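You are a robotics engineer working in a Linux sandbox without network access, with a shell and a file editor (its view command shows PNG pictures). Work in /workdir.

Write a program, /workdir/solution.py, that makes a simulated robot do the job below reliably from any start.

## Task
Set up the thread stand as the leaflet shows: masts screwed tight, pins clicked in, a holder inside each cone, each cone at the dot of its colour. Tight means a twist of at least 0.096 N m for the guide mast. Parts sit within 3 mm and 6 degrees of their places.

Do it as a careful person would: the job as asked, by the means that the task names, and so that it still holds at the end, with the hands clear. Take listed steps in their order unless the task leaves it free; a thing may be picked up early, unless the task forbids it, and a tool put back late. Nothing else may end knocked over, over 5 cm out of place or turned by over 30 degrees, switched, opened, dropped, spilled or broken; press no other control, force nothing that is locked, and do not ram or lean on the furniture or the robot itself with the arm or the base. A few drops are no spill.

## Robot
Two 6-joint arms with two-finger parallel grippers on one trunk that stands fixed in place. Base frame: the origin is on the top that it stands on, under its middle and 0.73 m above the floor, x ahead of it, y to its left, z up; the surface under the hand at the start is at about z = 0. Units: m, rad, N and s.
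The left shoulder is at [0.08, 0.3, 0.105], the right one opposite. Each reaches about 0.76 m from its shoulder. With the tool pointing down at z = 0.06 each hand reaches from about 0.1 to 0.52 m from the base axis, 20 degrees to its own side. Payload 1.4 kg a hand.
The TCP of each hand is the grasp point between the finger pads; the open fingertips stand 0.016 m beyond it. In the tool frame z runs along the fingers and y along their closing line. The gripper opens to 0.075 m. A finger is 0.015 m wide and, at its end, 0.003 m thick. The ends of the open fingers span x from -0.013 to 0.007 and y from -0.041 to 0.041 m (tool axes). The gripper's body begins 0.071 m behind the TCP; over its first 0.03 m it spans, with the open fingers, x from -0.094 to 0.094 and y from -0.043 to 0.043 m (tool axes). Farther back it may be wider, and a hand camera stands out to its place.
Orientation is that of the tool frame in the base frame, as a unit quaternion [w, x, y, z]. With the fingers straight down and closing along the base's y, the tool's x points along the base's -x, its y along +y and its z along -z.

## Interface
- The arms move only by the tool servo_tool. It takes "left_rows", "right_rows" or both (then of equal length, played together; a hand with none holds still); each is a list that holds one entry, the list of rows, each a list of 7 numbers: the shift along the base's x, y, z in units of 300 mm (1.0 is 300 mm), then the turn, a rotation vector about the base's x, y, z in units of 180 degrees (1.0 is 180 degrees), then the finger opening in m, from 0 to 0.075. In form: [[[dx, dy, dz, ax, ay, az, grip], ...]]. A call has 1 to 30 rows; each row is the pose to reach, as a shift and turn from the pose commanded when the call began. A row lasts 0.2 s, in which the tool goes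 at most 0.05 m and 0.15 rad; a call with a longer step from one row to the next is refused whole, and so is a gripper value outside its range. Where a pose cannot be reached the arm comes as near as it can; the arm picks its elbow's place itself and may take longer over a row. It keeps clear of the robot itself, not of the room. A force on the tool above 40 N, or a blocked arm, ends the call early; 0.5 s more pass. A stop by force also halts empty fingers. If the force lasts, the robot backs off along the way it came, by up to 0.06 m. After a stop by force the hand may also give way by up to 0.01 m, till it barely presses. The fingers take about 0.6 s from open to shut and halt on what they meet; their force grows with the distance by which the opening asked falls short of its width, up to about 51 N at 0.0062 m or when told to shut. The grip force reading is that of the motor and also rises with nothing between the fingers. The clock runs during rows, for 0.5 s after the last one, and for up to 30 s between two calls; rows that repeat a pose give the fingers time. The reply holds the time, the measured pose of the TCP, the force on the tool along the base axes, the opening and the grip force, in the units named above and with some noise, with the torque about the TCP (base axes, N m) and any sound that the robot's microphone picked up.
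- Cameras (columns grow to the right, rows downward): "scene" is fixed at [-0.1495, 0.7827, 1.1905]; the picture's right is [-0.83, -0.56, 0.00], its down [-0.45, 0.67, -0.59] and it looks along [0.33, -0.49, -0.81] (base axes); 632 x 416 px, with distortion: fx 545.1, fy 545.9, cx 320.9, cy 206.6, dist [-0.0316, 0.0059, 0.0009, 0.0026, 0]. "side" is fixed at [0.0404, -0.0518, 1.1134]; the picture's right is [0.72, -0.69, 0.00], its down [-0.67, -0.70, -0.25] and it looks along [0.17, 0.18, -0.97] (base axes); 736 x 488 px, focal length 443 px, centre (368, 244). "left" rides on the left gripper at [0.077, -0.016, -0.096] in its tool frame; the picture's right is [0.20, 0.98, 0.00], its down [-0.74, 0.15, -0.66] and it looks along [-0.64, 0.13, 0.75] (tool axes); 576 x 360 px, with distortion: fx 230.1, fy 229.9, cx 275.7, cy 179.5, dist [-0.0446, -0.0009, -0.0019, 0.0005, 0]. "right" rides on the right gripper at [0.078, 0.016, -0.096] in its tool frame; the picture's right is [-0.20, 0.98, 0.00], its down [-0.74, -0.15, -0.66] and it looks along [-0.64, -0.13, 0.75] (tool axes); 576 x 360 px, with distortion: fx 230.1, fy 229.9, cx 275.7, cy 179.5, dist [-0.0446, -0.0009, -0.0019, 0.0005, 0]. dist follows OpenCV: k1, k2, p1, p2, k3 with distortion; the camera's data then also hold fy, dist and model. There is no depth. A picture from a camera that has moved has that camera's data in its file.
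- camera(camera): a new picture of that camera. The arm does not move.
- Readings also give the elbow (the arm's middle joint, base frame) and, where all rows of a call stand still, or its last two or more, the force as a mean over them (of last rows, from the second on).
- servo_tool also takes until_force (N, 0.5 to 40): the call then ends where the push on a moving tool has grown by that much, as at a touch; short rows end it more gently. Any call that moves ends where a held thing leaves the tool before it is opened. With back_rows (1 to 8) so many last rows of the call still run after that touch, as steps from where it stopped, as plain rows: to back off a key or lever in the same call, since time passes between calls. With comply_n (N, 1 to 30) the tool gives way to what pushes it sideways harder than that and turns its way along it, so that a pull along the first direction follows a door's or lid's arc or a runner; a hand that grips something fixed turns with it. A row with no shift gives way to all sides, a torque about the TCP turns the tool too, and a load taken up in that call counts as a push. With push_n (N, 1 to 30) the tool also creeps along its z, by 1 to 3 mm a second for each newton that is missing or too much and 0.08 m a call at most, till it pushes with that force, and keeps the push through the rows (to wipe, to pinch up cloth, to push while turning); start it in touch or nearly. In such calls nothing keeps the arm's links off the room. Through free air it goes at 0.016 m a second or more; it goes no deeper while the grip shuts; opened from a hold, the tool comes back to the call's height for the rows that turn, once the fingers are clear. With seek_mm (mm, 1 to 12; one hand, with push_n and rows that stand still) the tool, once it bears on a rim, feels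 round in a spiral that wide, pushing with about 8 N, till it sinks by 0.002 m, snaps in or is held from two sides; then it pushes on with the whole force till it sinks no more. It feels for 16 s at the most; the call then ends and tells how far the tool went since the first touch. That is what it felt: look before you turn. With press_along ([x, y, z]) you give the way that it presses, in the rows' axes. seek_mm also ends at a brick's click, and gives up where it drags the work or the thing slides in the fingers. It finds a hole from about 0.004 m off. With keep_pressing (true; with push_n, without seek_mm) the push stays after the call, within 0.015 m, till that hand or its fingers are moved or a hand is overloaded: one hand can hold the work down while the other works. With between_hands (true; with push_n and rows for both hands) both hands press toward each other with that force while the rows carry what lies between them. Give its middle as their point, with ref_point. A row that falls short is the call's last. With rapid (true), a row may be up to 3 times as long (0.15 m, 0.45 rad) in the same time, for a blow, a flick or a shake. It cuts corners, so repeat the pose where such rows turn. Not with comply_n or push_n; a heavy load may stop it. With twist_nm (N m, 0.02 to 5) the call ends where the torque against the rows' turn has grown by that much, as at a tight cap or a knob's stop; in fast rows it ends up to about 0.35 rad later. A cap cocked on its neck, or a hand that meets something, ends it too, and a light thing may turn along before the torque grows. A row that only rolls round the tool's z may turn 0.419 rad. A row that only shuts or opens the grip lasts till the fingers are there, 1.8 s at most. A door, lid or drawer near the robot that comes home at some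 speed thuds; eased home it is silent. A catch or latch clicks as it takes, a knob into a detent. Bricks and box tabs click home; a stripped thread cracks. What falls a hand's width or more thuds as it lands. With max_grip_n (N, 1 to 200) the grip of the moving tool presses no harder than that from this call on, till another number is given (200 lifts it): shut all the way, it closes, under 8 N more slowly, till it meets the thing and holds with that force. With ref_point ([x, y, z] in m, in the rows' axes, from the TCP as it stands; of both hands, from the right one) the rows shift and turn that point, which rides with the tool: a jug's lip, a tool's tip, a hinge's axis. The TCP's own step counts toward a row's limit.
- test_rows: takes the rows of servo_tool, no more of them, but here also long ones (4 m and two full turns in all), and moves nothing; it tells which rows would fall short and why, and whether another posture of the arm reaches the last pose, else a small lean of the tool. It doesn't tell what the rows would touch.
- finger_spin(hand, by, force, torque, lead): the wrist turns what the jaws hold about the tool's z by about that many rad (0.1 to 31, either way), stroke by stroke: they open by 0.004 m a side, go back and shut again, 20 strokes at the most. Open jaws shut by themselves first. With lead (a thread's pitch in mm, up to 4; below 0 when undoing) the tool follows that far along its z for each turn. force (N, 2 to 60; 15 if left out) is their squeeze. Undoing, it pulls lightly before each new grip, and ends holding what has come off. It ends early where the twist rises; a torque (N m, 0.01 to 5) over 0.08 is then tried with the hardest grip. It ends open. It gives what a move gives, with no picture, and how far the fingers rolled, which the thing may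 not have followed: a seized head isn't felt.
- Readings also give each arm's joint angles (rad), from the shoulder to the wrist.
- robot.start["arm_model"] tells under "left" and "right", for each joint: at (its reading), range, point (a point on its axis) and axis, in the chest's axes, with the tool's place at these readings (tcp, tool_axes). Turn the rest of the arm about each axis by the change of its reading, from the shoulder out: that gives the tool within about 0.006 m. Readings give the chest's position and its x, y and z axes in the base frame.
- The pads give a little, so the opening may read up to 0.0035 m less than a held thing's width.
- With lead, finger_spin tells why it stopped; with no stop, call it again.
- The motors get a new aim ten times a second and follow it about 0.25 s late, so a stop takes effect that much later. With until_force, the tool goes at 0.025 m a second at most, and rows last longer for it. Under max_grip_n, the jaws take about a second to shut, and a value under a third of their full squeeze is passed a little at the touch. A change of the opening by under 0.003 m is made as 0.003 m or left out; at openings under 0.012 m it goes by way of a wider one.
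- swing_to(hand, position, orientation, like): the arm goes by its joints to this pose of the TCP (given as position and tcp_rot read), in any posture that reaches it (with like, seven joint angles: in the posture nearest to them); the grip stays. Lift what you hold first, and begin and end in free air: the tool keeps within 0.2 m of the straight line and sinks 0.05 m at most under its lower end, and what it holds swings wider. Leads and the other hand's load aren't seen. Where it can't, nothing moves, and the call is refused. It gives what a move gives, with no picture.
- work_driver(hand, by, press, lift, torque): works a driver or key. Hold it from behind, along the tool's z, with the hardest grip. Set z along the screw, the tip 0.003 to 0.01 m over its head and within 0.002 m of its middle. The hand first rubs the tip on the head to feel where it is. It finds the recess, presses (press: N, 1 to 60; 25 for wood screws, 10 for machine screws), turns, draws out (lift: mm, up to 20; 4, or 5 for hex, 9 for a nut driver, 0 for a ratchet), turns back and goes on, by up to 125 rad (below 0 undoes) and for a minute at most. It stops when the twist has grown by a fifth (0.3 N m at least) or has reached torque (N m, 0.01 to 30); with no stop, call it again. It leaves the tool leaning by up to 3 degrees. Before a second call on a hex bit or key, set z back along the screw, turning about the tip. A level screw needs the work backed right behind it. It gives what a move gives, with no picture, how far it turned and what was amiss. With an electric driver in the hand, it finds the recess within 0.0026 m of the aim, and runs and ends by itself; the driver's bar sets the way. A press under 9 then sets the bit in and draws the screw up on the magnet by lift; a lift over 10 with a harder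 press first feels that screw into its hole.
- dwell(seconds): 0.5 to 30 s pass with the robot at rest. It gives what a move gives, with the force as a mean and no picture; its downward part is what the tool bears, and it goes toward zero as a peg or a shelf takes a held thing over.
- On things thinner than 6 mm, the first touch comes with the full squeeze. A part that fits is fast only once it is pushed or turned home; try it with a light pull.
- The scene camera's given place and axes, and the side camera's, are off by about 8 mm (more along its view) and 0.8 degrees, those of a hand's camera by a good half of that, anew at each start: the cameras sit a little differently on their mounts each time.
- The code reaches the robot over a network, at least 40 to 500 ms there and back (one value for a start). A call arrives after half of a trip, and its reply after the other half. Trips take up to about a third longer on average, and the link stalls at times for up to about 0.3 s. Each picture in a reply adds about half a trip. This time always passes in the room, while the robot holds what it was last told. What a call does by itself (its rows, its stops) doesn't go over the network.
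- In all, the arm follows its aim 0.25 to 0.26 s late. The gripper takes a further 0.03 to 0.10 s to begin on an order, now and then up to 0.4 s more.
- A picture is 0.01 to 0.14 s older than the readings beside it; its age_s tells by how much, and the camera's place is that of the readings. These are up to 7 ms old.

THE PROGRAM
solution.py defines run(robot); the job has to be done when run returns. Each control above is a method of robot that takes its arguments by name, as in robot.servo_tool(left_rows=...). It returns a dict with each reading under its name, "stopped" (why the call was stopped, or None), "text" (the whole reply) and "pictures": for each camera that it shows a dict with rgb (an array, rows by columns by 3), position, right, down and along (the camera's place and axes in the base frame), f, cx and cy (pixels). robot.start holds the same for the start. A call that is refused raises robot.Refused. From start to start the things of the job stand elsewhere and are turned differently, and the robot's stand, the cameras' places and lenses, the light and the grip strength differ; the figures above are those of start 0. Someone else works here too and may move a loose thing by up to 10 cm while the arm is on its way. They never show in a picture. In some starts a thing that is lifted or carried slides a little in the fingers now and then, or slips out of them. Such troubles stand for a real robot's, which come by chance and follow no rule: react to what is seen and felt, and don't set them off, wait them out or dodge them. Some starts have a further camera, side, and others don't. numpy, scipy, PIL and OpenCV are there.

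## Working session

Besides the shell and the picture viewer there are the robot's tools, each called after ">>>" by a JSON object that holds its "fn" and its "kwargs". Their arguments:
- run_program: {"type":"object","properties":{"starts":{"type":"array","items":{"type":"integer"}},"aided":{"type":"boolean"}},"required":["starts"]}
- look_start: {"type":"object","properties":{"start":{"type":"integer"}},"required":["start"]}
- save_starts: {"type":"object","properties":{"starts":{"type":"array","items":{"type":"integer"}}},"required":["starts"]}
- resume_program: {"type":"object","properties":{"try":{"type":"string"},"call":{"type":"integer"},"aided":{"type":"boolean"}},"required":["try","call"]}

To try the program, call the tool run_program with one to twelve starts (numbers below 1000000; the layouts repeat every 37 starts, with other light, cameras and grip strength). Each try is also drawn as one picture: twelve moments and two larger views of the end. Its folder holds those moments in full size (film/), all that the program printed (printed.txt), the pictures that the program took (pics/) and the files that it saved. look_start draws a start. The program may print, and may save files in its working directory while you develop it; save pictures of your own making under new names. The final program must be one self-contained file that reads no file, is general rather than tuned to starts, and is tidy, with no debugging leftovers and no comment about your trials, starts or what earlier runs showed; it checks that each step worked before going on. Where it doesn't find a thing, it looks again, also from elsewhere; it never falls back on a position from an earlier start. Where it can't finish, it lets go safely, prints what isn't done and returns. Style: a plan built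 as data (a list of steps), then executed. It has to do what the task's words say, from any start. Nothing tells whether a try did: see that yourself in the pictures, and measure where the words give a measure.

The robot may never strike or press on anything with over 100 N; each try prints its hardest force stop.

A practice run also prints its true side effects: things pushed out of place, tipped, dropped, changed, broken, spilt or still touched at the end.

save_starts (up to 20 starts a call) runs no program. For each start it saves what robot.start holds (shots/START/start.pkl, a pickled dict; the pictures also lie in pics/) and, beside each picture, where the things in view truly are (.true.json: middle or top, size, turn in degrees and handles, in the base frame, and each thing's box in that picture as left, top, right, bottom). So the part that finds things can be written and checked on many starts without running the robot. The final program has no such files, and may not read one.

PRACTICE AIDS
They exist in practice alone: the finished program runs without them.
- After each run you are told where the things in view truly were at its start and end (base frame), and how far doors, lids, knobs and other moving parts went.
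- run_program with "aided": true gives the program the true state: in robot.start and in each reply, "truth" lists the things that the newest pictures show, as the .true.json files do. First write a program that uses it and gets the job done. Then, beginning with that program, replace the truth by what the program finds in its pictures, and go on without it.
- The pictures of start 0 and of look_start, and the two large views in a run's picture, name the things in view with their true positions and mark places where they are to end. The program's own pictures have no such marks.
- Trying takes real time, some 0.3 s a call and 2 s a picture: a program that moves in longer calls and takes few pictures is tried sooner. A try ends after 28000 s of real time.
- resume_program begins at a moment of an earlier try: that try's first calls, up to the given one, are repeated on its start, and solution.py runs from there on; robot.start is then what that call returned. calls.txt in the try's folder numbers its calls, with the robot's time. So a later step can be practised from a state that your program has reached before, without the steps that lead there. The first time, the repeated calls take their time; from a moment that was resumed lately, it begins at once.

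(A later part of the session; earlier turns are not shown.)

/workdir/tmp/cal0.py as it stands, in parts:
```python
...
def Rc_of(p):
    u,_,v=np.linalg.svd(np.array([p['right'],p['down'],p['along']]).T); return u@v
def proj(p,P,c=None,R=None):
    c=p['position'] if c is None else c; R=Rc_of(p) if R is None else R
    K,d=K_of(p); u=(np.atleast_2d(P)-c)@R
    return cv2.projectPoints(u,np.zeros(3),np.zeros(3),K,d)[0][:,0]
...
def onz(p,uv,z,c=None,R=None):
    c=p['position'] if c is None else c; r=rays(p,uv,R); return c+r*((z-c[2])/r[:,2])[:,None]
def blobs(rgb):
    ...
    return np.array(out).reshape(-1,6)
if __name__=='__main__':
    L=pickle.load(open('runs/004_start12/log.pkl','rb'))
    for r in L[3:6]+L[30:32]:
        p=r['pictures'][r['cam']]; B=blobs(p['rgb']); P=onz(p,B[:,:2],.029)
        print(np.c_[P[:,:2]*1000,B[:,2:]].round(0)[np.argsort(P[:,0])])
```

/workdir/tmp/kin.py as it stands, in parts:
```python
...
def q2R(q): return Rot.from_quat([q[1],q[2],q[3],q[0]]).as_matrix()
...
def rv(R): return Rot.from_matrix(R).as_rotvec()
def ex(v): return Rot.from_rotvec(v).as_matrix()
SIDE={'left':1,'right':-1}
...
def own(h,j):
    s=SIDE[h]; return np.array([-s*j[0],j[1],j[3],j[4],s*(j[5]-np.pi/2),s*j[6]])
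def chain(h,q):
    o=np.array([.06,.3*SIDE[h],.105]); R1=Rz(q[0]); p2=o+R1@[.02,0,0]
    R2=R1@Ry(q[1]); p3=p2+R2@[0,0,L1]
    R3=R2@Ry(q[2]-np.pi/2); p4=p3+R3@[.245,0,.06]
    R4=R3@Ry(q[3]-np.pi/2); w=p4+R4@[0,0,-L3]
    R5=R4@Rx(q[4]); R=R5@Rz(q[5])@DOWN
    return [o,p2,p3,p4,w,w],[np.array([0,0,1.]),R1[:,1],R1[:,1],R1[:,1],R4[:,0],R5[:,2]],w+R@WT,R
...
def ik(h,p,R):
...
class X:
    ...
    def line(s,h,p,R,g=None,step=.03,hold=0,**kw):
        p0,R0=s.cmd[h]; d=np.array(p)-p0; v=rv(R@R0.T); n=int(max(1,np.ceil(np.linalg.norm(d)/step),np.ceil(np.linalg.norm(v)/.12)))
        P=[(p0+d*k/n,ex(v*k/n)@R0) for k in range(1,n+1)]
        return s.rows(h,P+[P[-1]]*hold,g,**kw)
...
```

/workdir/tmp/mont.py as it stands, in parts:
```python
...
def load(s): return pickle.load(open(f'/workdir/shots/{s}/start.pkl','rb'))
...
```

View /workdir/tmp/m.png

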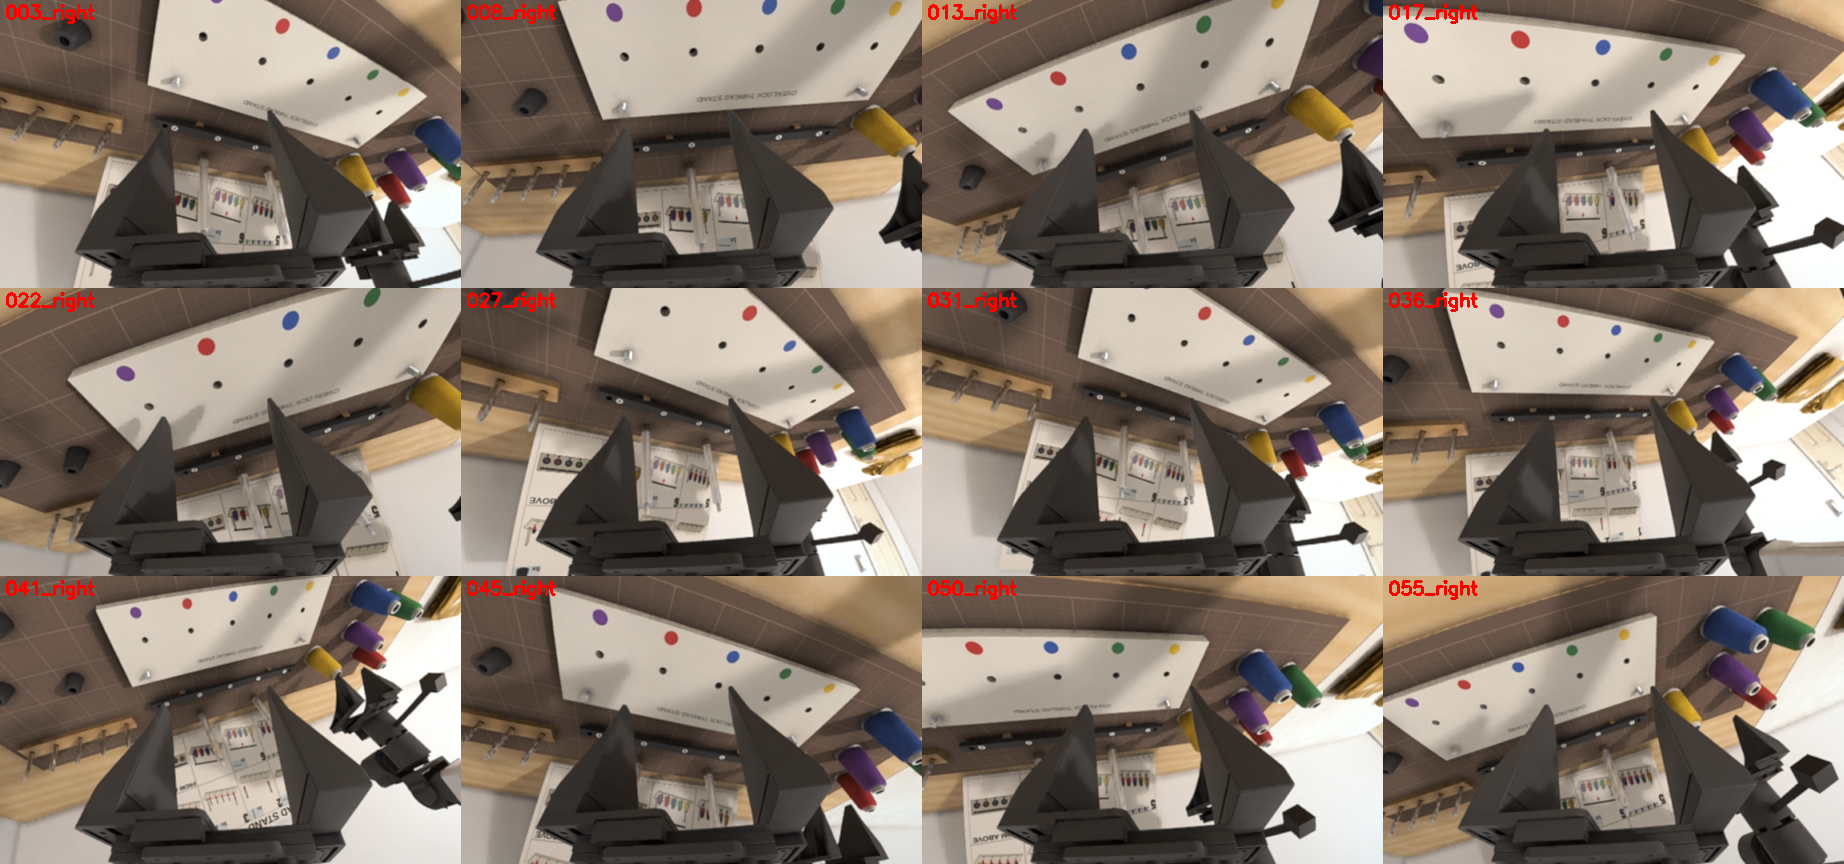

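```bash
cd /workdir; cat > tmp/cal1.py <<'E'
from cal0 import *
from scipy.ndimage import map_coordinates
G=dict(sp=.068,dx=-.047,hx=-.012,top=.029,rd=.007,rh=.0042)
def feats(G): return np.array([[x,k*G['sp'],G['top']] for x in(G['dx'],G['hx']) for k in range(-2,3)])
def edgefind(g,uv,n,L=3.,sign=0):
    """subpixel edge along normal n. sign=+1: brighter along +n"""
    s=np.arange(-L,L+.01,.25); pts=uv[:,None]+s[None,:,None]*n[:,None]
    v=map_coordinates(g,[pts[...,1],pts[...,0]],order=1,mode='nearest')
    d=v[:,4:]-v[:,:-4]; d=d*sign if sign else np.abs(d); s2=s[2:-2]
    k=d.argmax(1); m=d.max(1); w=np.clip(d-.5*m[:,None],0,None)*(np.abs(s2[None]-s2[k][:,None])<2)
    return (w*s2).sum(1)/np.maximum(w.sum(1),1e-6),m
def model_edges(G,b):
    P=[];T=[];ID=[]
    a=np.linspace(0,2*np.pi,16,endpoint=False)
    for i,f in enumerate(feats(G)):
        r=G['rd'] if i<5 else G['rh']
        P.append(f+r*np.c_[np.cos(a),np.sin(a),0*a]); T.append(-np.c_[np.cos(a),np.sin(a),0*a]); ID+=[i]*16
    for j,(c,t,n,hl) in enumerate([([.06,0],[0,1],[1,0],.175),([-.06,0],[0,1],[-1,0],.175),([0,.18],[1,0],[0,1],.055),([0,-.18],[1,0],[0,-1],.055)]):
        s=np.arange(-hl,hl+1e-6,.005); P.append(np.c_[c[0]+s*t[0],c[1]+s*t[1],0*s+G['top']]); T.append(np.tile([*n,0],(len(s),1))); ID+=[10+j]*len(s)
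    return np.vstack(P)+[b[0],b[1],0],np.vstack(T),np.array(ID)   # T: toward dark side
def fingermask(L,h):
    ims=np.array([r['pictures'][h]['rgb'].mean(2) for r in L if r['cam']==h])
    m=(np.percentile(ims,90,axis=0)<105).astype(np.uint8); m[:100]=0
    return cv2.dilate(m,np.ones((11,11),np.uint8))
def initpose(p,b,G):
    B=blobs(p['rgb']); F=feats(G)+[b[0],b[1],0]; P=onz(p,B[:,:2],.029)
    col=B[:,3:].max(1)-B[:,3:].min(1)
    D=np.linalg.norm(P[:,None]-F[None],axis=2); D[col<30,:5]=9; D[col>=30,5:]=9
    ok=D.min(1)<.032; i=D.argmin(1)[ok]; uv=B[ok,:2]
    c0,R0=p['position'],Rc_of(p)
    s=least_squares(lambda x:np.r_[(proj(p,F[i],c0+x[:3],ex(x[3:])@R0)-uv).ravel(),x[:3]*10,x[3:]*3],np.zeros(6),loss='soft_l1')
    return c0+s.x[:3],ex(s.x[3:])@R0
def measure(p,c,R,G,b,mask,L=3.):
    g=cv2.GaussianBlur(p['rgb'].min(2).astype(np.float32),(0,0),.6)
    P,T,ID=model_edges(G,b); uv=proj(p,P,c,R); tt=np.cross(T,[0,0,1.])
    t=proj(p,P+1e-4*tt,c,R)-uv; n=np.c_[-t[:,1],t[:,0]]; n/=np.linalg.norm(n,axis=1)[:,None]
    n*=np.sign(((proj(p,P+1e-4*T,c,R)-uv)*n).sum(1))[:,None]
    z=((P-c)@R); ok=(z[:,2]>.02)&(np.abs(z[:,0]/z[:,2])<1.5)&(np.abs(z[:,1]/z[:,2])<1)&(uv>4).all(1)&(uv<[571,355]).all(1)
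    ok[ok]&=mask[uv[ok,1].astype(int),uv[ok,0].astype(int)]==0
    ok&=(ID<10)|(((c-P)*T).sum(1)<0)
    o,m=edgefind(g,uv,n,L,-1); ok&=m>12
    return np.nonzero(ok)[0],(uv+o[:,None]*n)[ok],n[ok]
def refine(p,c,R,G,b,mask):
    P=model_edges(G,b)[0]
    for L in (6,4,3):
        i,uv,n=measure(p,c,R,G,b,mask,L)
        s=least_squares(lambda x:((proj(p,P[i],c+x[:3],ex(x[3:])@R)-uv)*n).sum(1),np.zeros(6),loss='cauchy',f_scale=.7 if L<5 else 2,x_scale=[.001]*3+[.005]*3)
        c,R=c+s.x[:3],ex(s.x[3:])@R
    return c,R,(i,uv,n),s
if __name__=='__main__':
    L=pickle.load(open('runs/004_start12/log.pkl','rb')); b=[.29,.04]; masks={h:fingermask(L,h) for h in SIDE}
    V=[(r['pictures'][r['cam']],masks[r['cam']]) for r in L]; PO=[initpose(p,b,G) for p,m in V]
    keys=['sp','dx','hx','rd','rh']
    for it in range(14):
        M=[refine(p,*po,G,b,m) for (p,m),po in zip(V,PO)]; PO=[m[:2] for m in M]
        H=np.zeros((5,5)); gq=np.zeros(5); rr=[]
        for (p,_),(c,R,(i,uv,n),s) in zip(V,M):
            f=lambda G2,x=np.zeros(6):((proj(p,model_edges(G2,b)[0][i],c+x[:3],ex(x[3:])@R)-uv)*n).sum(1)
            r0=f(G); Jg=np.array([(f({**G,k:G[k]+1e-5})-r0)/1e-5 for k in keys]).T; Jp=np.array([(f(G,e*1e-5)-r0)/1e-5 for e in np.eye(6)]).T
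            w=1/np.sqrt(1+(r0/(2 if it<7 else .7))**2); Jg*=w[:,None]; Jp*=w[:,None]; Jg-=Jp@np.linalg.lstsq(Jp,Jg,rcond=None)[0]
            H+=Jg.T@Jg; gq+=Jg.T@(r0*w); rr.append(np.median(np.abs(r0)))
        for k,d in zip(keys,-np.linalg.solve(H,gq)): G[k]+=d
        if it%3==1: print({k:round(v*1000,2) for k,v in G.items()},np.round(np.percentile(rr,[50,90,100]),2))
E
cd /workdir; PYTHONPATH=tmp python3 tmp/cal1.py
```

```text
Traceback (most recent call last):
  File "/workdir/tmp/cal1.py", line 1, in <module>
    from cal0 import *
  File "/workdir/tmp/cal0.py", line 2, in <module>
    from kin import *
  File "/workdir/tmp/kin.py", line 1, in <module>
    import numpy as np, pickle, time, cv2
ModuleNotFoundError: No module named 'cv2'
```

```bash
cd /workdir; echo $PYTHONPATH; python3 tmp/cal1.py
```

```text
{'sp': np.float64(67.97), 'dx': np.float64(-48.98), 'hx': np.float64(-12.15), 'top': 29.0, 'rd': np.float64(6.65), 'rh': np.float64(4.07)} [0.09 0.12 0.85]
{'sp': np.float64(67.97), 'dx': np.float64(-48.99), 'hx': np.float64(-12.15), 'top': 29.0, 'rd': np.float64(6.66), 'rh': np.float64(4.07)} [0.09 0.12 0.96]
{'sp': np.float64(67.97), 'dx': np.float64(-48.98), 'hx': np.float64(-12.15), 'top': 29.0, 'rd': np.float64(6.66), 'rh': np.float64(4.07)} [0.09 0.12 0.96]
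{'sp': np.float64(67.97), 'dx': np.float64(-48.98), 'hx': np.float64(-12.15), 'top': 29.0, 'rd': np.float64(6.66), 'rh': np.float64(4.07)} [0.09 0.12 0.96]
{'sp': np.float64(67.97), 'dx': np.float64(-48.98), 'hx': np.float64(-12.15), 'top': 29.0, 'rd': np.float64(6.66), 'rh': np.float64(4.07)} [0.09 0.12 0.96]
```

```bash
cd /workdir; cat > tmp/cal2.py <<'E'
from cal1 import *
G.update(sp=.068,dx=-.049,hx=-.012,rd=.00665,rh=.00407)
def truepose(run):
    L=pickle.load(open(f'runs/{run}/log.pkl','rb')); b=[t for t in L[0]['truth'] if 'base' in t['name']][0]['centre']; masks={h:fingermask(L,h) for h in SIDE}; out=[]
    for r in L:
        h=r['cam']; p=r['pictures'][h]; c,R,(i,uv,n),s=refine(p,*initpose(p,b,G),G,b,masks[h])
        res=np.median(np.abs(s.fun)); cov=np.linalg.inv(s.jac.T@s.jac)*.15**2
        tp,tR=np.array(r['read'][h+'_position']),q2R(r['read'][h+'_tcp_rot'])
        out.append(dict(h=h,c=c,R=R,res=res,sd=np.sqrt(np.diag(cov)),c0=p['position'],R0=Rc_of(p),q=own(h,r['read'][h+'_joint angles']),tp=tp,tR=tR,cmd=r['cmd'][h],F=r['read'][h+'_ft_force'],M=r['read'][h+'_moment']))
    return out
if __name__=='__main__':
    D={run:truepose(run) for run in ['004_start12','004_start49','004_start13']}
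    pickle.dump(D,open('tmp/cal.pkl','wb'))
    for o in D['004_start12'][::2]:
        dR=o['R']@o['R0'].T; dt=o['c']+dR@(o['tp']-o['c0'])-o['tp']
        print(o['h'][0],o['q'].round(2),'cam',((o['c']-o['c0'])*1000).round(1),'tcp',(dt*1000).round(1),'rot w',np.degrees(rv(dR)).round(1),'tool',np.degrees(o['tR'].T@rv(dR)).round(1),round(o['res'],2),(o['sd'][[0,4]]*1000).round(2))
E
python3 tmp/cal2.py
```

```text
r [ 0.72  0.25  1.47  1.27  0.03 -0.11] cam [-4.   6.  -0.2] tcp [-2.9  2.  -1. ] rot w [-1.4 -0.1 -1.4] tool [1.4 0.7 1.2] 0.09 [0.11 0.52]
r [ 0.71  0.31  1.44  1.27  0.05 -0.51] cam [-1.3  7.  -1.1] tcp [-0.8  2.6 -1. ] rot w [-1.6 -0.2 -1.3] tool [ 1.7 -0.   1.1] 0.08 [0.09 0.44]
r [ 0.92  0.31  1.52  1.08  0.   -0.97] cam [ 1.8  6.1 -4. ] tcp [ 1.7  0.7 -3.8] rot w [-1.9 -0.  -1.6] tool [ 2.1 -0.4  1.3] 0.1 [0.07 0.38]
r [ 0.92  0.22  1.63  0.93  0.07 -0.51] cam [-3.4  6.1 -2.2] tcp [-2.3  1.7 -3.6] rot w [-1.8 -0.  -1.4] tool [2.  0.4 1. ] 0.09 [0.06 0.35]
r [ 0.8   0.14  1.82  0.94  0.02 -0.81] cam [ 1.5  5.3 -2.4] tcp [ 1.4  0.4 -2.4] rot w [-1.6  0.  -1.6] tool [ 1.9 -0.3  1.3] 0.1 [0.06 0.37]
r [0.71 0.06 1.73 1.02 0.07 0.05] cam [-5.5  5.4  0.3] tcp [-4.5  2.2 -1.6] rot w [-1.1  0.4 -1.3] tool [0.9 1.  1.1] 0.11 [0.1  0.55]
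r [ 0.78  0.08  1.56  1.23 -0.05 -0.1 ] cam [-4.   5.5 -0.6] tcp [-2.7  1.9 -1.4] rot w [-1.  -0.  -1.5] tool [1.2 0.6 1.2] 0.11 [0.12 0.54]
r [ 0.86  0.02  1.58  1.14  0.12 -0.4 ] cam [-3.4  6.3 -0.8] tcp [-2.2  1.7 -2.6] rot w [-1.6  0.2 -1.6] tool [1.8 0.6 1.3] 0.12 [0.12 0.5 ]
r [ 0.72 -0.04  1.5   1.29  0.18 -0.59] cam [-2.7  7.5 -0. ] tcp [-2.3  3.2 -1.3] rot w [-1.5  0.3 -1.4] tool [1.7 0.1 1.2] 0.1 [0.18 0.62]
r [ 0.9   0.4   1.33  1.36  0.03 -0.38] cam [-2.5  6.3 -2.5] tcp [-1.   1.1 -2.9] rot w [-1.8 -0.4 -1.7] tool [1.8 0.5 1.6] 0.1 [0.09 0.48]
r [ 1.12  0.46  1.19  1.15 -0.   -0.74] cam [-2.3  6.2 -5.3] tcp [-0.9  1.3 -6. ] rot w [-1.9 -0.3 -1.5] tool [2.2 0.1 1. ] 0.09 [0.08 0.43]
r [ 1.07  0.5   1.05  1.28  0.06 -1.04] cam [ 0.4  7.4 -7. ] tcp [ 1.3  1.4 -7. ] rot w [-2.3 -0.3 -1.7] tool [ 2.4 -0.7  1.3] 0.1 [0.11 0.49]
r [ 0.93  0.33  1.17  1.27  0.08 -0.67] cam [-3.2  7.8 -2.9] tcp [-2.4  3.  -4.1] rot w [-1.9  0.  -1.4] tool [2.1 0.2 1. ] 0.08 [0.12 0.5 ]
l [-0.51  0.23  1.5   1.43  0.   -0.36] cam [4.6 3.6 4.4] tcp [0.7 5.6 1.2] rot w [ 1.7  1.8 -0.8] tool [0.3 2.5 0.8] 0.08 [0.25 1.07]
l [-0.8   0.09  1.52  1.44 -0.11  0.44] cam [7.1 6.4 0.3] tcp [ 4.9 10.  -2.3] rot w [ 2.8  1.1 -0.8] tool [-2.2  2.1  0.6] 0.08 [0.16 0.63]
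l [-0.73  0.1   1.58  1.28 -0.06  0.81] cam [ 5.4  6.1 -2.1] tcp [ 3.9  9.1 -3.3] rot w [ 3.   1.1 -1.2] tool [-2.9  1.1  1.3] 0.09 [0.12 0.54]
l [-0.68 -0.14  1.68  1.19 -0.13  0.6 ] cam [ 4.6  5.6 -2.6] tcp [ 2.7  7.9 -5.9] rot w [ 2.8  1.2 -0.8] tool [-2.4  1.9  1. ] 0.07 [0.13 0.51]
l [-0.6  -0.31  1.89  1.3   0.04  0.53] cam [ 4.9  6.3 -0.6] tcp [ 2.7  7.5 -3.4] rot w [ 2.3  1.7 -1.1] tool [-1.8  2.   1.4] 0.09 [0.11 0.45]
l [-0.47 -0.11  1.76  1.2  -0.07 -0.28] cam [2.3 4.  2.1] tcp [-1.4  4.9 -3.2] rot w [ 1.9  2.3 -0.9] tool [0.5 2.9 0.9] 0.08 [0.15 0.71]
l [-0.54  0.    1.76  1.14  0.07 -0.02] cam [4.2 5.3 2.3] tcp [ 1.1  6.7 -2.1] rot w [ 2.1  2.  -0.9] tool [-0.5  2.7  1.3] 0.09 [0.11 0.53]
l [-0.63  0.01  1.66  1.38 -0.08 -0.01] cam [4.4 4.8 2.7] tcp [ 1.   7.1 -1.2] rot w [ 2.4  1.5 -1.3] tool [-0.9  2.8  1.2] 0.08 [0.16 0.68]
l [-0.81  0.01  1.43  1.48 -0.02  0.87] cam [ 6.9  7.6 -2.8] tcp [ 5.8 11.1 -3.6] rot w [ 3.1  0.8 -0.8] tool [-3.1  0.8  1.1] 0.06 [0.17 0.6 ]
l [-0.88  0.38  1.24  1.18  0.01  1.18] cam [ 5.4  6.5 -6.2] tcp [ 4.7 10.  -6.1] rot w [ 3.4  0.7 -1.1] tool [-3.3  0.1  1.6] 0.08 [0.13 0.56]
l [-0.81  0.15  1.77  1.08  0.07  0.59] cam [ 7.4  8.4 -0.7] tcp [ 5.8 11.6 -2.7] rot w [ 3.1  1.1 -0.8] tool [-2.6  1.8  1.2] 0.15 [0.05 0.35]
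l [-1.   -0.02  1.7   1.05 -0.12  0.35] cam [ 6.6  8.8 -1.6] tcp [ 5.4 12.  -6.2] rot w [ 3.4  0.4 -0.6] tool [-2.1  2.6  0.7] 0.09 [0.09 0.42]
l [-0.91 -0.35  1.91  1.12 -0.09 -0.32] cam [  57.4   10.9 -127.8] tcp [ 35.2  -9.1 -85.7] rot w [-21.2  -1.2 -11.7] tool [ 10.  -21.1   6.5] 1.02 [0.17 2.04]
```

```bash
cd /workdir; cat > tmp/cal3.py <<'E'
from cal0 import *
D=pickle.load(open('tmp/cal.pkl','rb'))
def grav(h,q):
    P,A,p,R=chain(h,q); hand=P[4]+R@[0,0,.07]
    ms=[(1,(P[1]+P[2])/2,1.2),(2,(P[2]+P[3])/2,1.0),(3,(P[3]+P[4])/2,.45),(4,P[4],.4),(5,hand,.7)]
    return np.array([sum(A[i]@np.cross(c-P[i],[0,0,-9.81*m]) for j,c,m in ms if j>=i) for i in range(6)])
def fit(V,h,use,verbose=False):
    ct=np.mean([o['tR'].T@(o['c0']-o['tp']) for o in V],0); Rc=V[0]['tR'].T@V[0]['R0']
    T=[grav(h,o['q']) for o in V]; S=[np.clip((ik(h,*o['cmd'])-o['q'])/.003,-1,1) for o in V]
    sig=dict(off=[.02]*6,cam=[.004]*3+[.01]*3,flex=[.005,.005,.005,.02,.02,.02],base=[.004]*3+[.01]*3,bl=[.005]*6,blg=[.005]*6,link=[.002]*2,z=[.005])
    sg=np.concatenate([sig[k] for k in use])
    def unp(x):
        d={k:np.zeros(len(v)) for k,v in sig.items()}; i=0
        for k in use: d[k]=x[i:i+len(sig[k])]; i+=len(sig[k])
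        return d
    def res(x):
        d=unp(x); out=[]
        for o,t,s in zip(V,T,S):
            P,A,p,R=chain(h,o['q']+d['off']+d['flex']*t+d['bl']*s+d['blg']*np.tanh(t/.1))
            p=p+d['link'][0]*(P[2]-P[1])/.264+d['link'][1]*(P[3]-P[2])/.252
            B=ex(d['base'][3:]); p=B@(p-P[0])+P[0]+d['base'][:3]+[0,0,d['z'][0]]; R=B@R
            c=p+R@(ct+d['cam'][:3]); C=R@ex(d['cam'][3:])@Rc
            e=rv(o['R']@C.T); arm=o['tp']-o['c0']
            out.append(np.r_[(o['c']-c+np.cross(e,arm))/.0005,e/.002])
        return np.r_[np.ravel(out),x/sg]
    s=least_squares(res,np.zeros(len(sg)),x_scale=sg); r=s.fun[:-len(sg)].reshape(-1,6)
    print(h,use,'rms mm',(r[:,:3].std(0)*.5).round(2),'deg',np.degrees(r[:,3:].std(0)*.002).round(2))
    if verbose:
        for k in use: print('     ',k,(unp(s.x)[k]*1000).round(1))
for run,A in D.items():
    for h in ['right','left']:
        V=[o for o in A if o['h']==h and o['res']<.2 and o['sd'][4]<.0015]; print(run,len(V))
        for use in (['off','cam','z'],['off','cam','z','flex'],['off','cam','z','flex','bl'],['off','cam','z','flex','blg'],['off','cam','flex','base','link'],['off','cam','flex','base','link','bl','blg']): fit(V,h,use,use in(['off','cam','z','flex','blg'],))
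E
python3 tmp/cal3.py
```

```text
004_start12 26
right ['off', 'cam', 'z'] rms mm [0.89 0.85 1.06] deg [0.22 0.11 0.3 ]
right ['off', 'cam', 'z', 'flex'] rms mm [0.83 0.78 1.06] deg [0.17 0.12 0.3 ]
right ['off', 'cam', 'z', 'flex', 'bl'] rms mm [0.72 0.62 0.81] deg [0.13 0.1  0.2 ]
right ['off', 'cam', 'z', 'flex', 'blg'] rms mm [0.83 0.78 1.06] deg [0.17 0.12 0.3 ]
      off [  2.    6.9 -27.1  24.1 -15.8 -19.6]
      cam [  0.2   4.7   3.3   4.9 -13.    1.4]
      z [0.4]
      flex [ 0.   1.   2.6 13.6 -2.8  0. ]
      blg [ 0.   0.4 -1.7 -0.8 -0.7  0. ]
right ['off', 'cam', 'flex', 'base', 'link'] rms mm [0.71 0.55 0.37] deg [0.09 0.1  0.24]
right ['off', 'cam', 'flex', 'base', 'link', 'bl', 'blg'] rms mm [0.52 0.39 0.33] deg [0.07 0.07 0.12]
004_start12 25
left ['off', 'cam', 'z'] rms mm [0.99 2.01 1.54] deg [0.24 0.2  0.25]
left ['off', 'cam', 'z', 'flex'] rms mm [0.93 2.05 1.02] deg [0.28 0.16 0.24]
left ['off', 'cam', 'z', 'flex', 'bl'] rms mm [1.02 1.61 0.98] deg [0.27 0.14 0.14]
left ['off', 'cam', 'z', 'flex', 'blg'] rms mm [0.93 2.05 1.03] deg [0.28 0.16 0.24]
      off [ 12.2  32.  -18.   40.5  13.5 -25.3]
      cam [-3.2  1.1  0.6  1.1 -7.9  5.9]
      z [0.2]
      flex [ 0.  -1.8  1.3  5.8 -3.8  0. ]
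      blg [ 0.   2.  -1.1  1.5 -1.   0. ]
left ['off', 'cam', 'flex', 'base', 'link'] rms mm [0.67 0.83 0.49] deg [0.11 0.12 0.22]
left ['off', 'cam', 'flex', 'base', 'link', 'bl', 'blg'] rms mm [0.33 0.47 0.41] deg [0.09 0.08 0.11]
004_start49 25
right ['off', 'cam', 'z'] rms mm [0.93 0.85 0.99] deg [0.22 0.13 0.17]
right ['off', 'cam', 'z', 'flex'] rms mm [0.86 0.87 0.96] deg [0.15 0.11 0.17]
right ['off', 'cam', 'z', 'flex', 'bl'] rms mm [0.71 0.63 0.73] deg [0.13 0.08 0.13]
right ['off', 'cam', 'z', 'flex', 'blg'] rms mm [0.86 0.87 0.96] deg [0.15 0.11 0.17]
      off [  3.5   1.8 -10.1  16.4 -14.8 -15.6]
      cam [ 5.7  2.4 -4.  -1.6 -4.8  2.6]
      z [2.9]
      flex [-0.   1.5  0.8 16.8 -3.5  0. ]
      blg [-0.   0.1 -0.6  0.5  2.9  0. ]
right ['off', 'cam', 'flex', 'base', 'link'] rms mm [0.69 0.58 0.32] deg [0.09 0.09 0.15]
right ['off', 'cam', 'flex', 'base', 'link', 'bl', 'blg'] rms mm [0.47 0.28 0.25] deg [0.07 0.06 0.08]
004_start49 24
left ['off', 'cam', 'z'] rms mm [0.96 1.85 1.49] deg [0.27 0.23 0.2 ]
left ['off', 'cam', 'z', 'flex'] rms mm [0.95 1.82 1.06] deg [0.29 0.16 0.2 ]
left ['off', 'cam', 'z', 'flex', 'bl'] rms mm [0.8  1.66 0.91] deg [0.27 0.12 0.08]
left ['off', 'cam', 'z', 'flex', 'blg'] rms mm [0.94 1.8  1.08] deg [0.29 0.15 0.2 ]
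      off [ 14.4  31.8 -21.   29.5  10.6 -23.9]
      cam [-5.9  2.8  3.9 -1.6 -9.5  4.4]
      z [0.3]
      flex [-0.  -1.5  4.   5.2 -0.3 -0. ]
      blg [ 0.   2.  -1.3  2.8  0.6  0. ]
left ['off', 'cam', 'flex', 'base', 'link'] rms mm [0.59 0.58 0.47] deg [0.1  0.15 0.2 ]
left ['off', 'cam', 'flex', 'base', 'link', 'bl', 'blg'] rms mm [0.29 0.28 0.28] deg [0.07 0.09 0.07]
004_start13 26
right ['off', 'cam', 'z'] rms mm [1.26 0.89 1.04] deg [0.19 0.19 0.17]
right ['off', 'cam', 'z', 'flex'] rms mm [1.13 0.99 0.7 ] deg [0.17 0.17 0.17]
right ['off', 'cam', 'z', 'flex', 'bl'] rms mm [1.09 0.98 0.59] deg [0.16 0.16 0.17]
right ['off', 'cam', 'z', 'flex', 'blg'] rms mm [1.13 0.99 0.7 ] deg [0.17 0.17 0.18]
      off [ 25.7 -23.8  13.1 -18.6 -39.  -30.6]
      cam [-8.7 -5.1  7.8 -7.1 -1.9 10.7]
      z [4.]
      flex [ 0.   1.7 -0.3  7.7 -1.4 -0. ]
      blg [-0.  -1.5  0.8 -1.6  1.3  0. ]
right ['off', 'cam', 'flex', 'base', 'link'] rms mm [0.77 0.42 0.44] deg [0.1  0.09 0.16]
right ['off', 'cam', 'flex', 'base', 'link', 'bl', 'blg'] rms mm [0.65 0.41 0.39] deg [0.09 0.08 0.15]
004_start13 26
left ['off', 'cam', 'z'] rms mm [0.81 0.85 1.31] deg [0.28 0.14 0.27]
left ['off', 'cam', 'z', 'flex'] rms mm [0.79 0.83 0.96] deg [0.21 0.17 0.28]
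left ['off', 'cam', 'z', 'flex', 'bl'] rms mm [0.67 0.88 0.83] deg [0.2  0.17 0.2 ]
left ['off', 'cam', 'z', 'flex', 'blg'] rms mm [0.77 0.82 0.95] deg [0.21 0.17 0.28]
      off [  0.2 -23.1  -7.8 -10.5 -19.  -33.3]
      cam [ 8.7 -8.5  2.6  0.6 -6.  13.9]
      z [2.7]
      flex [-0.   2.   2.6  9.   6.4 -0. ]
      blg [-0.  -1.4 -0.5  1.6  4.5  0. ]
left ['off', 'cam', 'flex', 'base', 'link'] rms mm [0.64 0.55 0.33] deg [0.07 0.12 0.21]
left ['off', 'cam', 'flex', 'base', 'link', 'bl', 'blg'] rms mm [0.44 0.47 0.3 ] deg [0.06 0.11 0.09]
```

```bash
cd /workdir; python3 - <<'E'
import sys; sys.path.insert(0,'tmp')
from kin import *
np.set_printoptions(precision=1,suppress=True,linewidth=200)
M=pickle.load(open('runs/004_start12/moves.pkl','rb'))
k=0
for i,(h,cmd,r) in enumerate(M):
    if h!='right' or not(20<i<66): continue
    p=np.array(r[h+'_position']); q=own(h,r[h+'_joint angles']); qc=ik(h,*cmd)
    print(i,r['t'],cmd[0]*1000,(p-cmd[0])*1000,(q-qc)*1000,np.array(r[h+'_ft_force']),np.array(r[h+'_moment'])*100)
E
```

```text
21 41.6 [230.  106.1 140.1] [-3.7  0.1  3.7] [  4.6 -22.9  21.9 -15.8   8.4   5.9] [-2.5 -7.5 -4.1] [8. 0. 3.]
22 43.9 [276.5  96.  129.3] [-0.9 -2.6  3. ] [  3.1 -21.1  20.2 -10.9 -12.1  13.5] [-3.9 -5.1 -3.1] [ -1. -12.   4.]
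23 45.7 [229.3 111.  183.7] [  0.3   0.4 -14.7] [  2.6   6.1  45.3 -27.6  -9.3 -18.2] [-0.5  0.6 -2.2] [ 7. -7. -6.]
24 47.5 [210.7  42.9 177.9] [ 1.7  3.9 -4.7] [ -6.5  12.1   2.8 -14.   14.6  -5.3] [3.1 6.2 3.5] [ 8.  2. -8.]
25 49.3 [267.5  45.1 202.9] [-0.4  0.1 -4.5] [  7.5  20.5 -16.5  21.6 -16.6 -11.9] [3.1 5.5 3.7] [-6. -1. -7.]
26 51.6 [ 316.5 -104.3  136.1] [2.4 4.  6.9] [  1.3 -14.9 -12.6  -8.4   5.4 -11.8] [0.6 0.8 2.4] [ 5. -4. -1.]
27 53.7 [300. -10. 210.] [ -5.3  -1.1 -12.5] [  1.5  14.7  23.5   8.2  11.8 -17. ] [ 0.3  0.8 -2.2] [-4. 10. -1.]
28 54.7 [300. -10. 210.] [ -4.6  -1.1 -11.9] [  1.5  14.7  23.5   7.2   6.8 -14. ] [-0.1 -0.5 -2.9] [-5. 10. -5.]
29 56.1 [290. -20. 100.] [0.1 3.1 5.7] [  1.9  -2.4 -21.3  10.1   4.8 -12. ] [0.4 0.2 2.1] [ 1.  6. -6.]
30 57.0 [291. -20. 100.] [-0.6  2.7  5.6] [  1.8  -5.3 -17.    8.6   4.8 -11.9] [-0.3  0.3  0.4] [-2.  5. -6.]
31 58.0 [292. -20. 100.] [-1.6  2.7  5.6] [  3.7  -8.1 -10.6   7.1   4.8 -12.8] [-0.7  0.5  1.5] [-3.  4. -6.]
32 58.9 [293. -20. 100.] [-2.4  2.3  5.4] [  5.6 -11.   -8.1   5.5   4.8 -14.7] [-1.8 -1.4 -0.5] [ 2.  1. -9.]
33 59.8 [294. -20. 100.] [-3.1  2.2  5.3] [  7.4 -13.9  -1.7   4.    4.8 -12.6] [-1.9 -0.8  0.3] [1. 6. 0.]
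34 60.7 [295. -20. 100.] [-4.   2.   5.3] [  9.3 -15.8   0.8   2.4   3.8 -12.4] [-3.9 -3.3 -1.3] [ 0.  3. -5.]
35 61.5 [296. -20. 100.] [-4.3  1.6  4.4] [  8.2 -16.7   5.4   0.8   3.8 -13.3] [-5.1 -5.1 -2.7] [ 3.  2. -4.]
36 62.5 [297. -20. 100.] [-5.2  1.5  4.3] [ 10.  -19.7   9.9  -0.8   3.8 -13.2] [-5.5 -4.4 -2.1] [ 2.  3. -4.]
37 63.4 [298. -20. 100.] [-5.   1.5  3.5] [  9.9 -17.6  12.5  -0.5   3.8 -13. ] [-5.3 -5.3 -2.5] [ 1.  2. -5.]
38 64.2 [297. -20. 100.] [-4.   1.6  3.5] [  8.  -14.7   6.9  -0.8   3.8 -11.2] [-5.  -4.3 -2.2] [ 3.  2. -4.]
39 65.1 [296. -20. 100.] [-2.9  1.6  3.6] [  6.2 -11.7   2.4   0.8   3.8  -9.3] [-2.5 -2.6 -0.8] [-2.  5. -2.]
40 66.0 [295. -20. 100.] [-2.   1.8  3.6] [ 4.3 -8.8 -2.2  2.4  3.8 -7.4] [-2.1 -1.5  0. ] [-3.  7. -5.]
41 66.9 [294. -20. 100.] [-1.   1.9  3.6] [ 2.4 -5.9 -5.7  4.   3.8 -5.6] [-0.1  1.4  2. ] [-2.  6. -3.]
42 67.8 [293. -20. 100.] [-0.6  1.9  3.5] [  2.6  -3.  -10.1   3.5   3.8  -3.7] [1.3 1.9 1.5] [-4.  7. -3.]
43 68.7 [292. -20. 100.] [-0.5  1.1  2.2] [ 0.7 -1.1 -8.6  5.1  3.8 -1.8] [1.9 2.8 1.7] [2. 6. 1.]
44 69.6 [291. -20. 100.] [0.  1.4 2.2] [ -0.2   1.7 -13.    6.6   3.8   0.1] [1.8 2.9 1.8] [-4.  5.  0.]
45 70.5 [290. -20. 100.] [-0.2  0.6  0.8] [-0.1  4.6 -9.3  6.1  3.8  2. ] [3.  3.2 1.4] [-2.  7.  0.]
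46 71.4 [289. -20. 100.] [ 0.  -0.6 -1.8] [-2.   7.4 -2.7  4.7  3.8  3.9] [3.8 3.5 1.9] [ 2.  6. -1.]
47 72.3 [288. -20. 100.] [ 0.8 -0.4 -2. ] [-3.9 10.3 -5.   4.1  3.8  3.8] [4.5 3.8 2.3] [1. 8. 5.]
48 73.2 [287. -20. 100.] [ 1.  -0.3 -2.5] [-3.9 13.1 -6.3  5.6  3.8  5.7] [5.2 4.6 2. ] [-2.  7.  4.]
49 74.1 [286. -20. 100.] [ 1.4 -0.9 -3.4] [-5.8 15.9 -6.5  5.1  3.8  7.7] [4.9 4.6 3.1] [0. 9. 5.]
50 75.1 [287. -20. 100.] [ 0.3 -0.8 -3.6] [-3.9 11.1 -1.3  2.6  3.8  5.7] [5.1 4.5 1.8] [-3.  5.  1.]
51 76.0 [288. -20. 100.] [-0.6 -0.9 -3.7] [-1.9 10.3  3.   1.1  3.8  3.8] [2.4 2.5 1.2] [0. 4. 3.]
52 76.9 [289. -20. 100.] [-1.4 -1.3 -3.6] [-0.   7.4  7.3  0.7  3.8  1.9] [ 0.9  1.  -0.5] [4. 3. 1.]
53 77.8 [290. -20. 100.] [-2.1 -1.5 -3.7] [-0.1  4.6 10.7 -0.9  3.8 -0. ] [-0.4 -1.5 -1.4] [2. 4. 1.]
54 78.7 [290. -19. 100.] [-2.3 -2.2 -3.6] [ 0.3  1.1 16.  -2.7  3.8  1.6] [-1.  -1.5 -1.2] [5. 1. 1.]
55 79.6 [290. -18. 100.] [-2.4 -3.  -3.7] [-1.2 -2.4 21.4 -4.6  3.8  3.1] [-1.8 -3.2 -1.5] [3. 2. 6.]
56 80.5 [290. -17. 100.] [-2.6 -3.5 -3. ] [-2.8 -5.9 24.7 -6.5  3.8  4.7] [-2.9 -3.2 -3.3] [1. 3. 7.]
57 81.4 [290. -16. 100.] [-1.3 -2.6 -1.4] [-2.3 -9.4 21.2 -6.4  3.8  4.2] [-3.7 -5.5 -2.9] [ 3. -4.  7.]
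58 82.4 [290. -15. 100.] [-1.  -3.  -0.4] [ -3.9 -12.9  21.7  -8.3   3.8   5.7] [-3.1 -5.4 -2.6] [ 4.  2. 10.]
59 83.3 [290. -14. 100.] [ 0.1 -2.9  1.5] [ -5.4 -16.5  18.2  -8.3   3.8   7.3] [-4.1 -6.8 -1.9] [6. 1. 0.]
60 84.2 [290. -13. 100.] [ 0.6 -3.2  2.6] [ -6.9 -19.1  18.7  -8.2   3.8   8.8] [-4.2 -6.5 -2.3] [ 6. -1.  3.]
61 85.1 [290. -12. 100.] [ 0.2 -2.8  2.8] [ -7.4 -22.6  20.3 -10.2   3.8   7.3] [-4.  -7.2 -2.9] [5. 1. 5.]
62 86.0 [290. -13. 100.] [ 0.3 -1.7  2.8] [ -5.9 -19.1  14.7  -8.2   3.8   5.8] [-3.  -5.1 -2.4] [ 5. -1.  6.]
63 87.0 [290. -14. 100.] [ 0.4 -0.7  2.8] [ -4.4 -15.5   9.2  -8.3   3.8   6.3] [-1.7 -2.6 -1. ] [4. 0. 4.]
64 87.9 [290. -15. 100.] [0.7 0.1 2.8] [ -2.9 -11.9   3.7  -6.3   3.8   4.7] [-0.3 -0.6  0. ] [ 5. -1.  2.]
65 88.8 [290. -16. 100.] [0.9 1.1 3. ] [-1.3 -8.4 -1.8 -4.4  3.8  3.2] [ 0.7 -0.3  0.1] [5. 2. 6.]
```

```bash
cd /workdir
cat > tmp/ortho.py <<'E'
from cal0 import *
from cal1 import fingermask
D=pickle.load(open('tmp/cal.pkl','rb'))
def views(run):
    L=pickle.load(open(f'runs/{run}/log.pkl','rb')); m={h:fingermask(L,h) for h in SIDE}
    return [(r['pictures'][r['cam']],o['c'],o['R'],m[r['cam']]) for r,o in zip(L,D[run]) if o['res']<.15 and o['sd'][4]<.0009]
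def samp(v,P):
    p,c,R,m=v; sh=P.shape[:-1]; u=(P.reshape(-1,3)-c)@R; x=u[:,0]/u[:,2]; y=u[:,1]/u[:,2]; k1,k2,p1,p2,_=p['dist']; r2=x*x+y*y; f=1+k1*r2+k2*r2*r2
    X=(x*f+2*p1*x*y+p2*(r2+2*x*x))*p['f']+p['cx']; Y=(y*f+p1*(r2+2*y*y)+2*p2*x*y)*p['fy']+p['cy']
    X=X.reshape(sh).astype(np.float32); Y=Y.reshape(sh).astype(np.float32)
    im=cv2.remap(p['rgb'],X,Y,cv2.INTER_CUBIC).astype(np.float32)
    bad=(cv2.remap(m,X,Y,cv2.INTER_NEAREST,borderValue=1)>0)|(u[:,2]<.02).reshape(sh)|(r2>2.6).reshape(sh); im[bad]=np.nan
    return im
if __name__=='__main__':
    V=views('004_start12'); out=[]
    for z,x0,x1 in((.009,.15,.56),(.029,.31,.36),(.025,.39,.43)):
        ys=np.arange(.54,-.46,-.000625); xs=np.arange(x1,x0,-.000625); P=np.stack(np.broadcast_arrays(xs[:,None],ys[None],z),-1)
        im=np.nanmedian(np.array([samp(v,P) for v in V[::2]],np.float16),0); im=np.ascontiguousarray(np.nan_to_num(im).astype(np.uint8)[:,:,::-1])
        for y in np.arange(-.45,.54,.05): u=int((.54-y)/.000625); cv2.line(im,(u,0),(u,8),(0,255,0)); cv2.putText(im,f'{y:.2f}',(u+2,16),0,.4,(0,255,0))
        for x in np.arange(.15,.56,.05): u=int((x1-x)/.000625); cv2.line(im,(0,u),(8,u),(0,255,0)); cv2.putText(im,f'{x:.2f}',(8,u+4),0,.4,(0,255,0))
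        out.append(im)
    cv2.imwrite('tmp/m.png',np.vstack(out))
E
python3 tmp/ortho.py 2>&1 | grep -v -i warn
```

```text
  X=X.reshape(sh).astype(np.float32); Y=Y.reshape(sh).astype(np.float32)
  im=np.nanmedian(np.array([samp(v,P) for v in V[::2]],np.float16),0); im=np.ascontiguousarray(np.nan_to_num(im).astype(np.uint8)[:,:,::-1])
```

View /workdir/tmp/m.png

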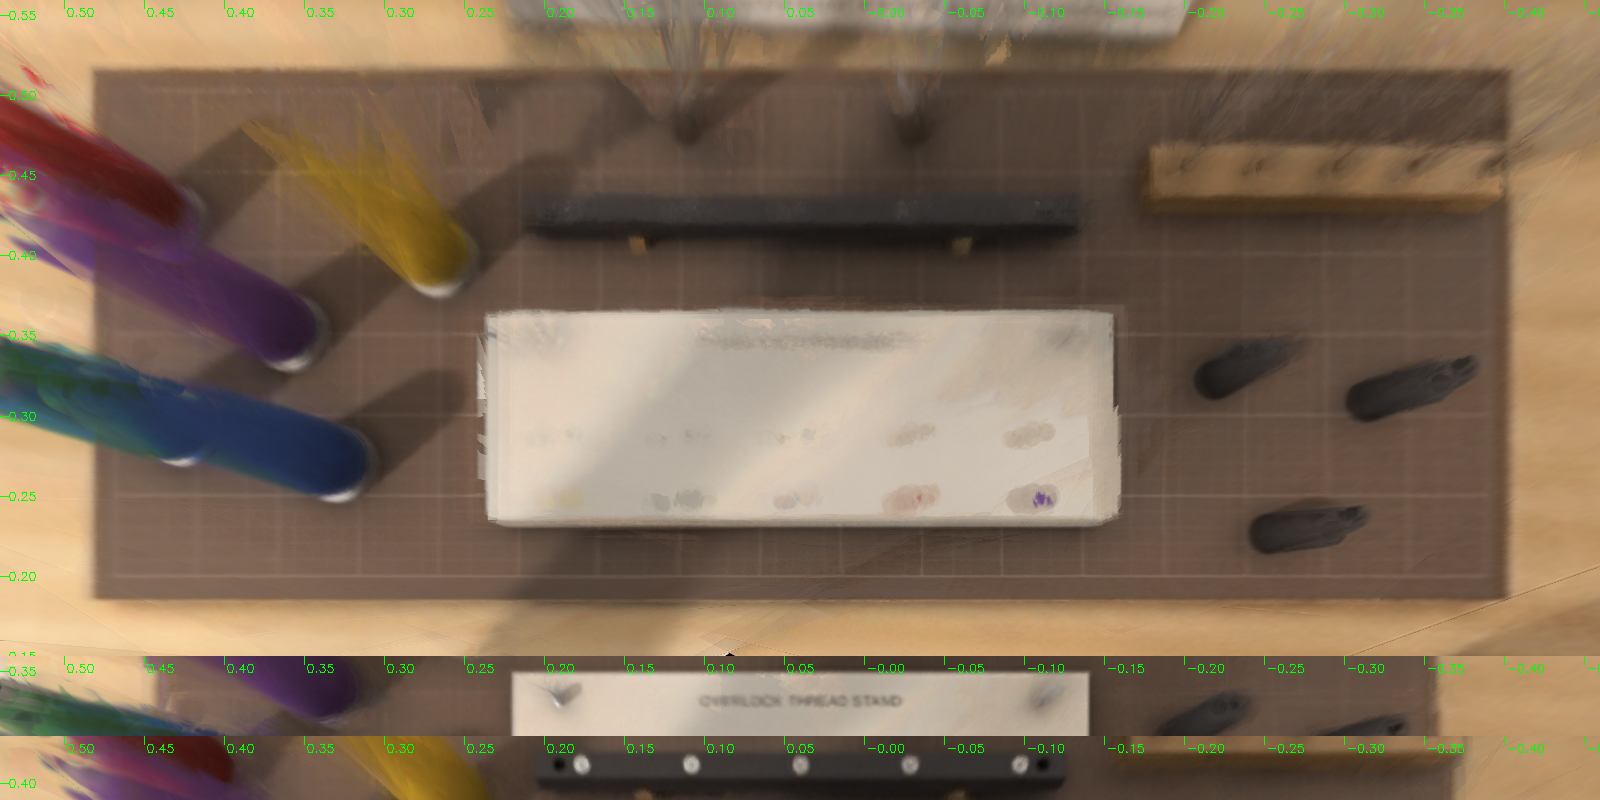

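```bash
cd /workdir; cat > tmp/g1.py <<'E'
import warnings; warnings.filterwarnings('ignore')
from ortho import *
V=views('004_start12')+views('004_start49')
def sharp(x0,x1,y0,y1,zs,s=.0005,hp=3):
    out=[]
    for z in zs:
        P=np.stack(np.broadcast_arrays(np.arange(x0,x1,s)[:,None],np.arange(y0,y1,s)[None],z),-1)
        A=np.array([samp(v,P).mean(2) for v in V]); A=np.array([a-cv2.GaussianBlur(a,(0,0),hp) for a in A])
        out.append(np.nanstd(np.nanmean(np.clip(A,-25,25),0)))
    return dict(zip((zs*1000).round(1).tolist(),np.round(out,2).tolist()))
print('mat',sharp(.36,.385,-.1,.17,np.arange(.006,.0151,.001)))
print('mat',sharp(.19,.22,-.1,.17,np.arange(.006,.0151,.001)))
print('bar',sharp(.404,.416,-.04,.12,np.arange(.023,.031,.001)))
print('block',sharp(.43,.45,-.33,-.16,np.arange(.017,.036,.002)))
def side(c,r0,z0,z1,s,n,V=V):
    sc=[]
    for v in V:
        d=v[1]-[c[0],c[1],(z0+z1)/2]; t=np.cross([0,0,1.],d); t/=np.linalg.norm(t)
        P=np.array([c[0],c[1],0])+np.arange(-r0,r0,s)[None,:,None]*t+np.arange(z1,z0,-s)[:,None,None]*np.array([0,0,1.])
        im=samp(v,P)
        if np.isnan(im).mean()<.1: sc.append((np.linalg.norm(d)**2/np.hypot(*d[:2]),im,np.degrees(np.arctan2(d[2],np.hypot(*d[:2]))),np.degrees(np.arctan2(d[1],d[0]))))
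    sc.sort(key=lambda a:a[0]); out=[]
    for _,im,el,az in sc[:n]:
        im=np.ascontiguousarray(np.clip(np.nan_to_num(im),0,255).astype(np.uint8)[:,:,::-1])
        for z in np.arange(np.ceil(z0*100)/100,z1,.01): u=int((z1-z)/s); cv2.line(im,(0,u),(8,u),(0,255,0)); cv2.putText(im,f'{z*1000:.0f}',(8,u+4),0,.35,(0,255,0))
        for r in np.arange(-.02,.021,.005): u=int((r+r0)/s); cv2.line(im,(u,im.shape[0]-(12 if abs(r)<1e-6 else 6)),(u,im.shape[0]),(0,0,255))
        cv2.putText(im,f'e{el:.0f} a{az:.0f}',(30,12),0,.4,(0,0,255)); out.append(im)
    return out
def lay(rows):
    rows=[np.hstack([cv2.copyMakeBorder(i,0,max(j.shape[0] for j in r)-i.shape[0],0,2,0) for i in r]) for r in rows]; w=max(r.shape[1] for r in rows)
    return np.vstack([cv2.copyMakeBorder(r,0,2,0,w-r.shape[1],0) for r in rows])
cv2.imwrite('tmp/m.png',lay([side((.335,-.11),.012,.02,.05,.000125,4)+side((.335,.19),.012,.02,.05,.000125,4),
  side((.475,-.03),.016,0,.17,.00025,4)+side((.475,.11),.016,0,.17,.00025,3)+side((.44,-.185),.016,0,.09,.00025,3)+side((.396,.262),.03,0,.11,.00025,1)]))
E
python3 tmp/g1.py
```

```text
mat {6.0: 1.3899999856948853, 7.0: 1.4500000476837158, 8.0: 1.5399999618530273, 9.0: 1.6799999475479126, 10.0: 1.8700000047683716, 11.0: 2.1500000953674316, 12.0: 2.4800000190734863, 13.0: 2.759999990463257, 14.0: 2.859999895095825, 15.0: 2.809999942779541}
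mat {6.0: 1.3300000429153442, 7.0: 1.559999942779541, 8.0: 1.809999942779541, 9.0: 2.0399999618530273, 10.0: 2.2200000286102295, 11.0: 2.2699999809265137, 12.0: 2.1600000858306885, 13.0: 1.940000057220459, 14.0: 1.7000000476837158, 15.0: 1.4700000286102295}
bar {23.0: 3.069999933242798, 24.0: 3.809999942779541, 25.0: 4.809999942779541, 26.0: 5.940000057220459, 27.0: 6.639999866485596, 28.0: 6.440000057220459, 29.0: 5.429999828338623, 30.0: 4.210000038146973}
block {17.0: 1.7200000286102295, 19.0: 1.600000023841858, 21.0: 1.9299999475479126, 23.0: 2.059999942779541, 25.0: 2.4600000381469727, 27.0: 2.509999990463257, 29.0: 2.0799999237060547, 31.0: 2.0399999618530273, 33.0: 1.9600000381469727, 35.0: 1.7999999523162842}
```

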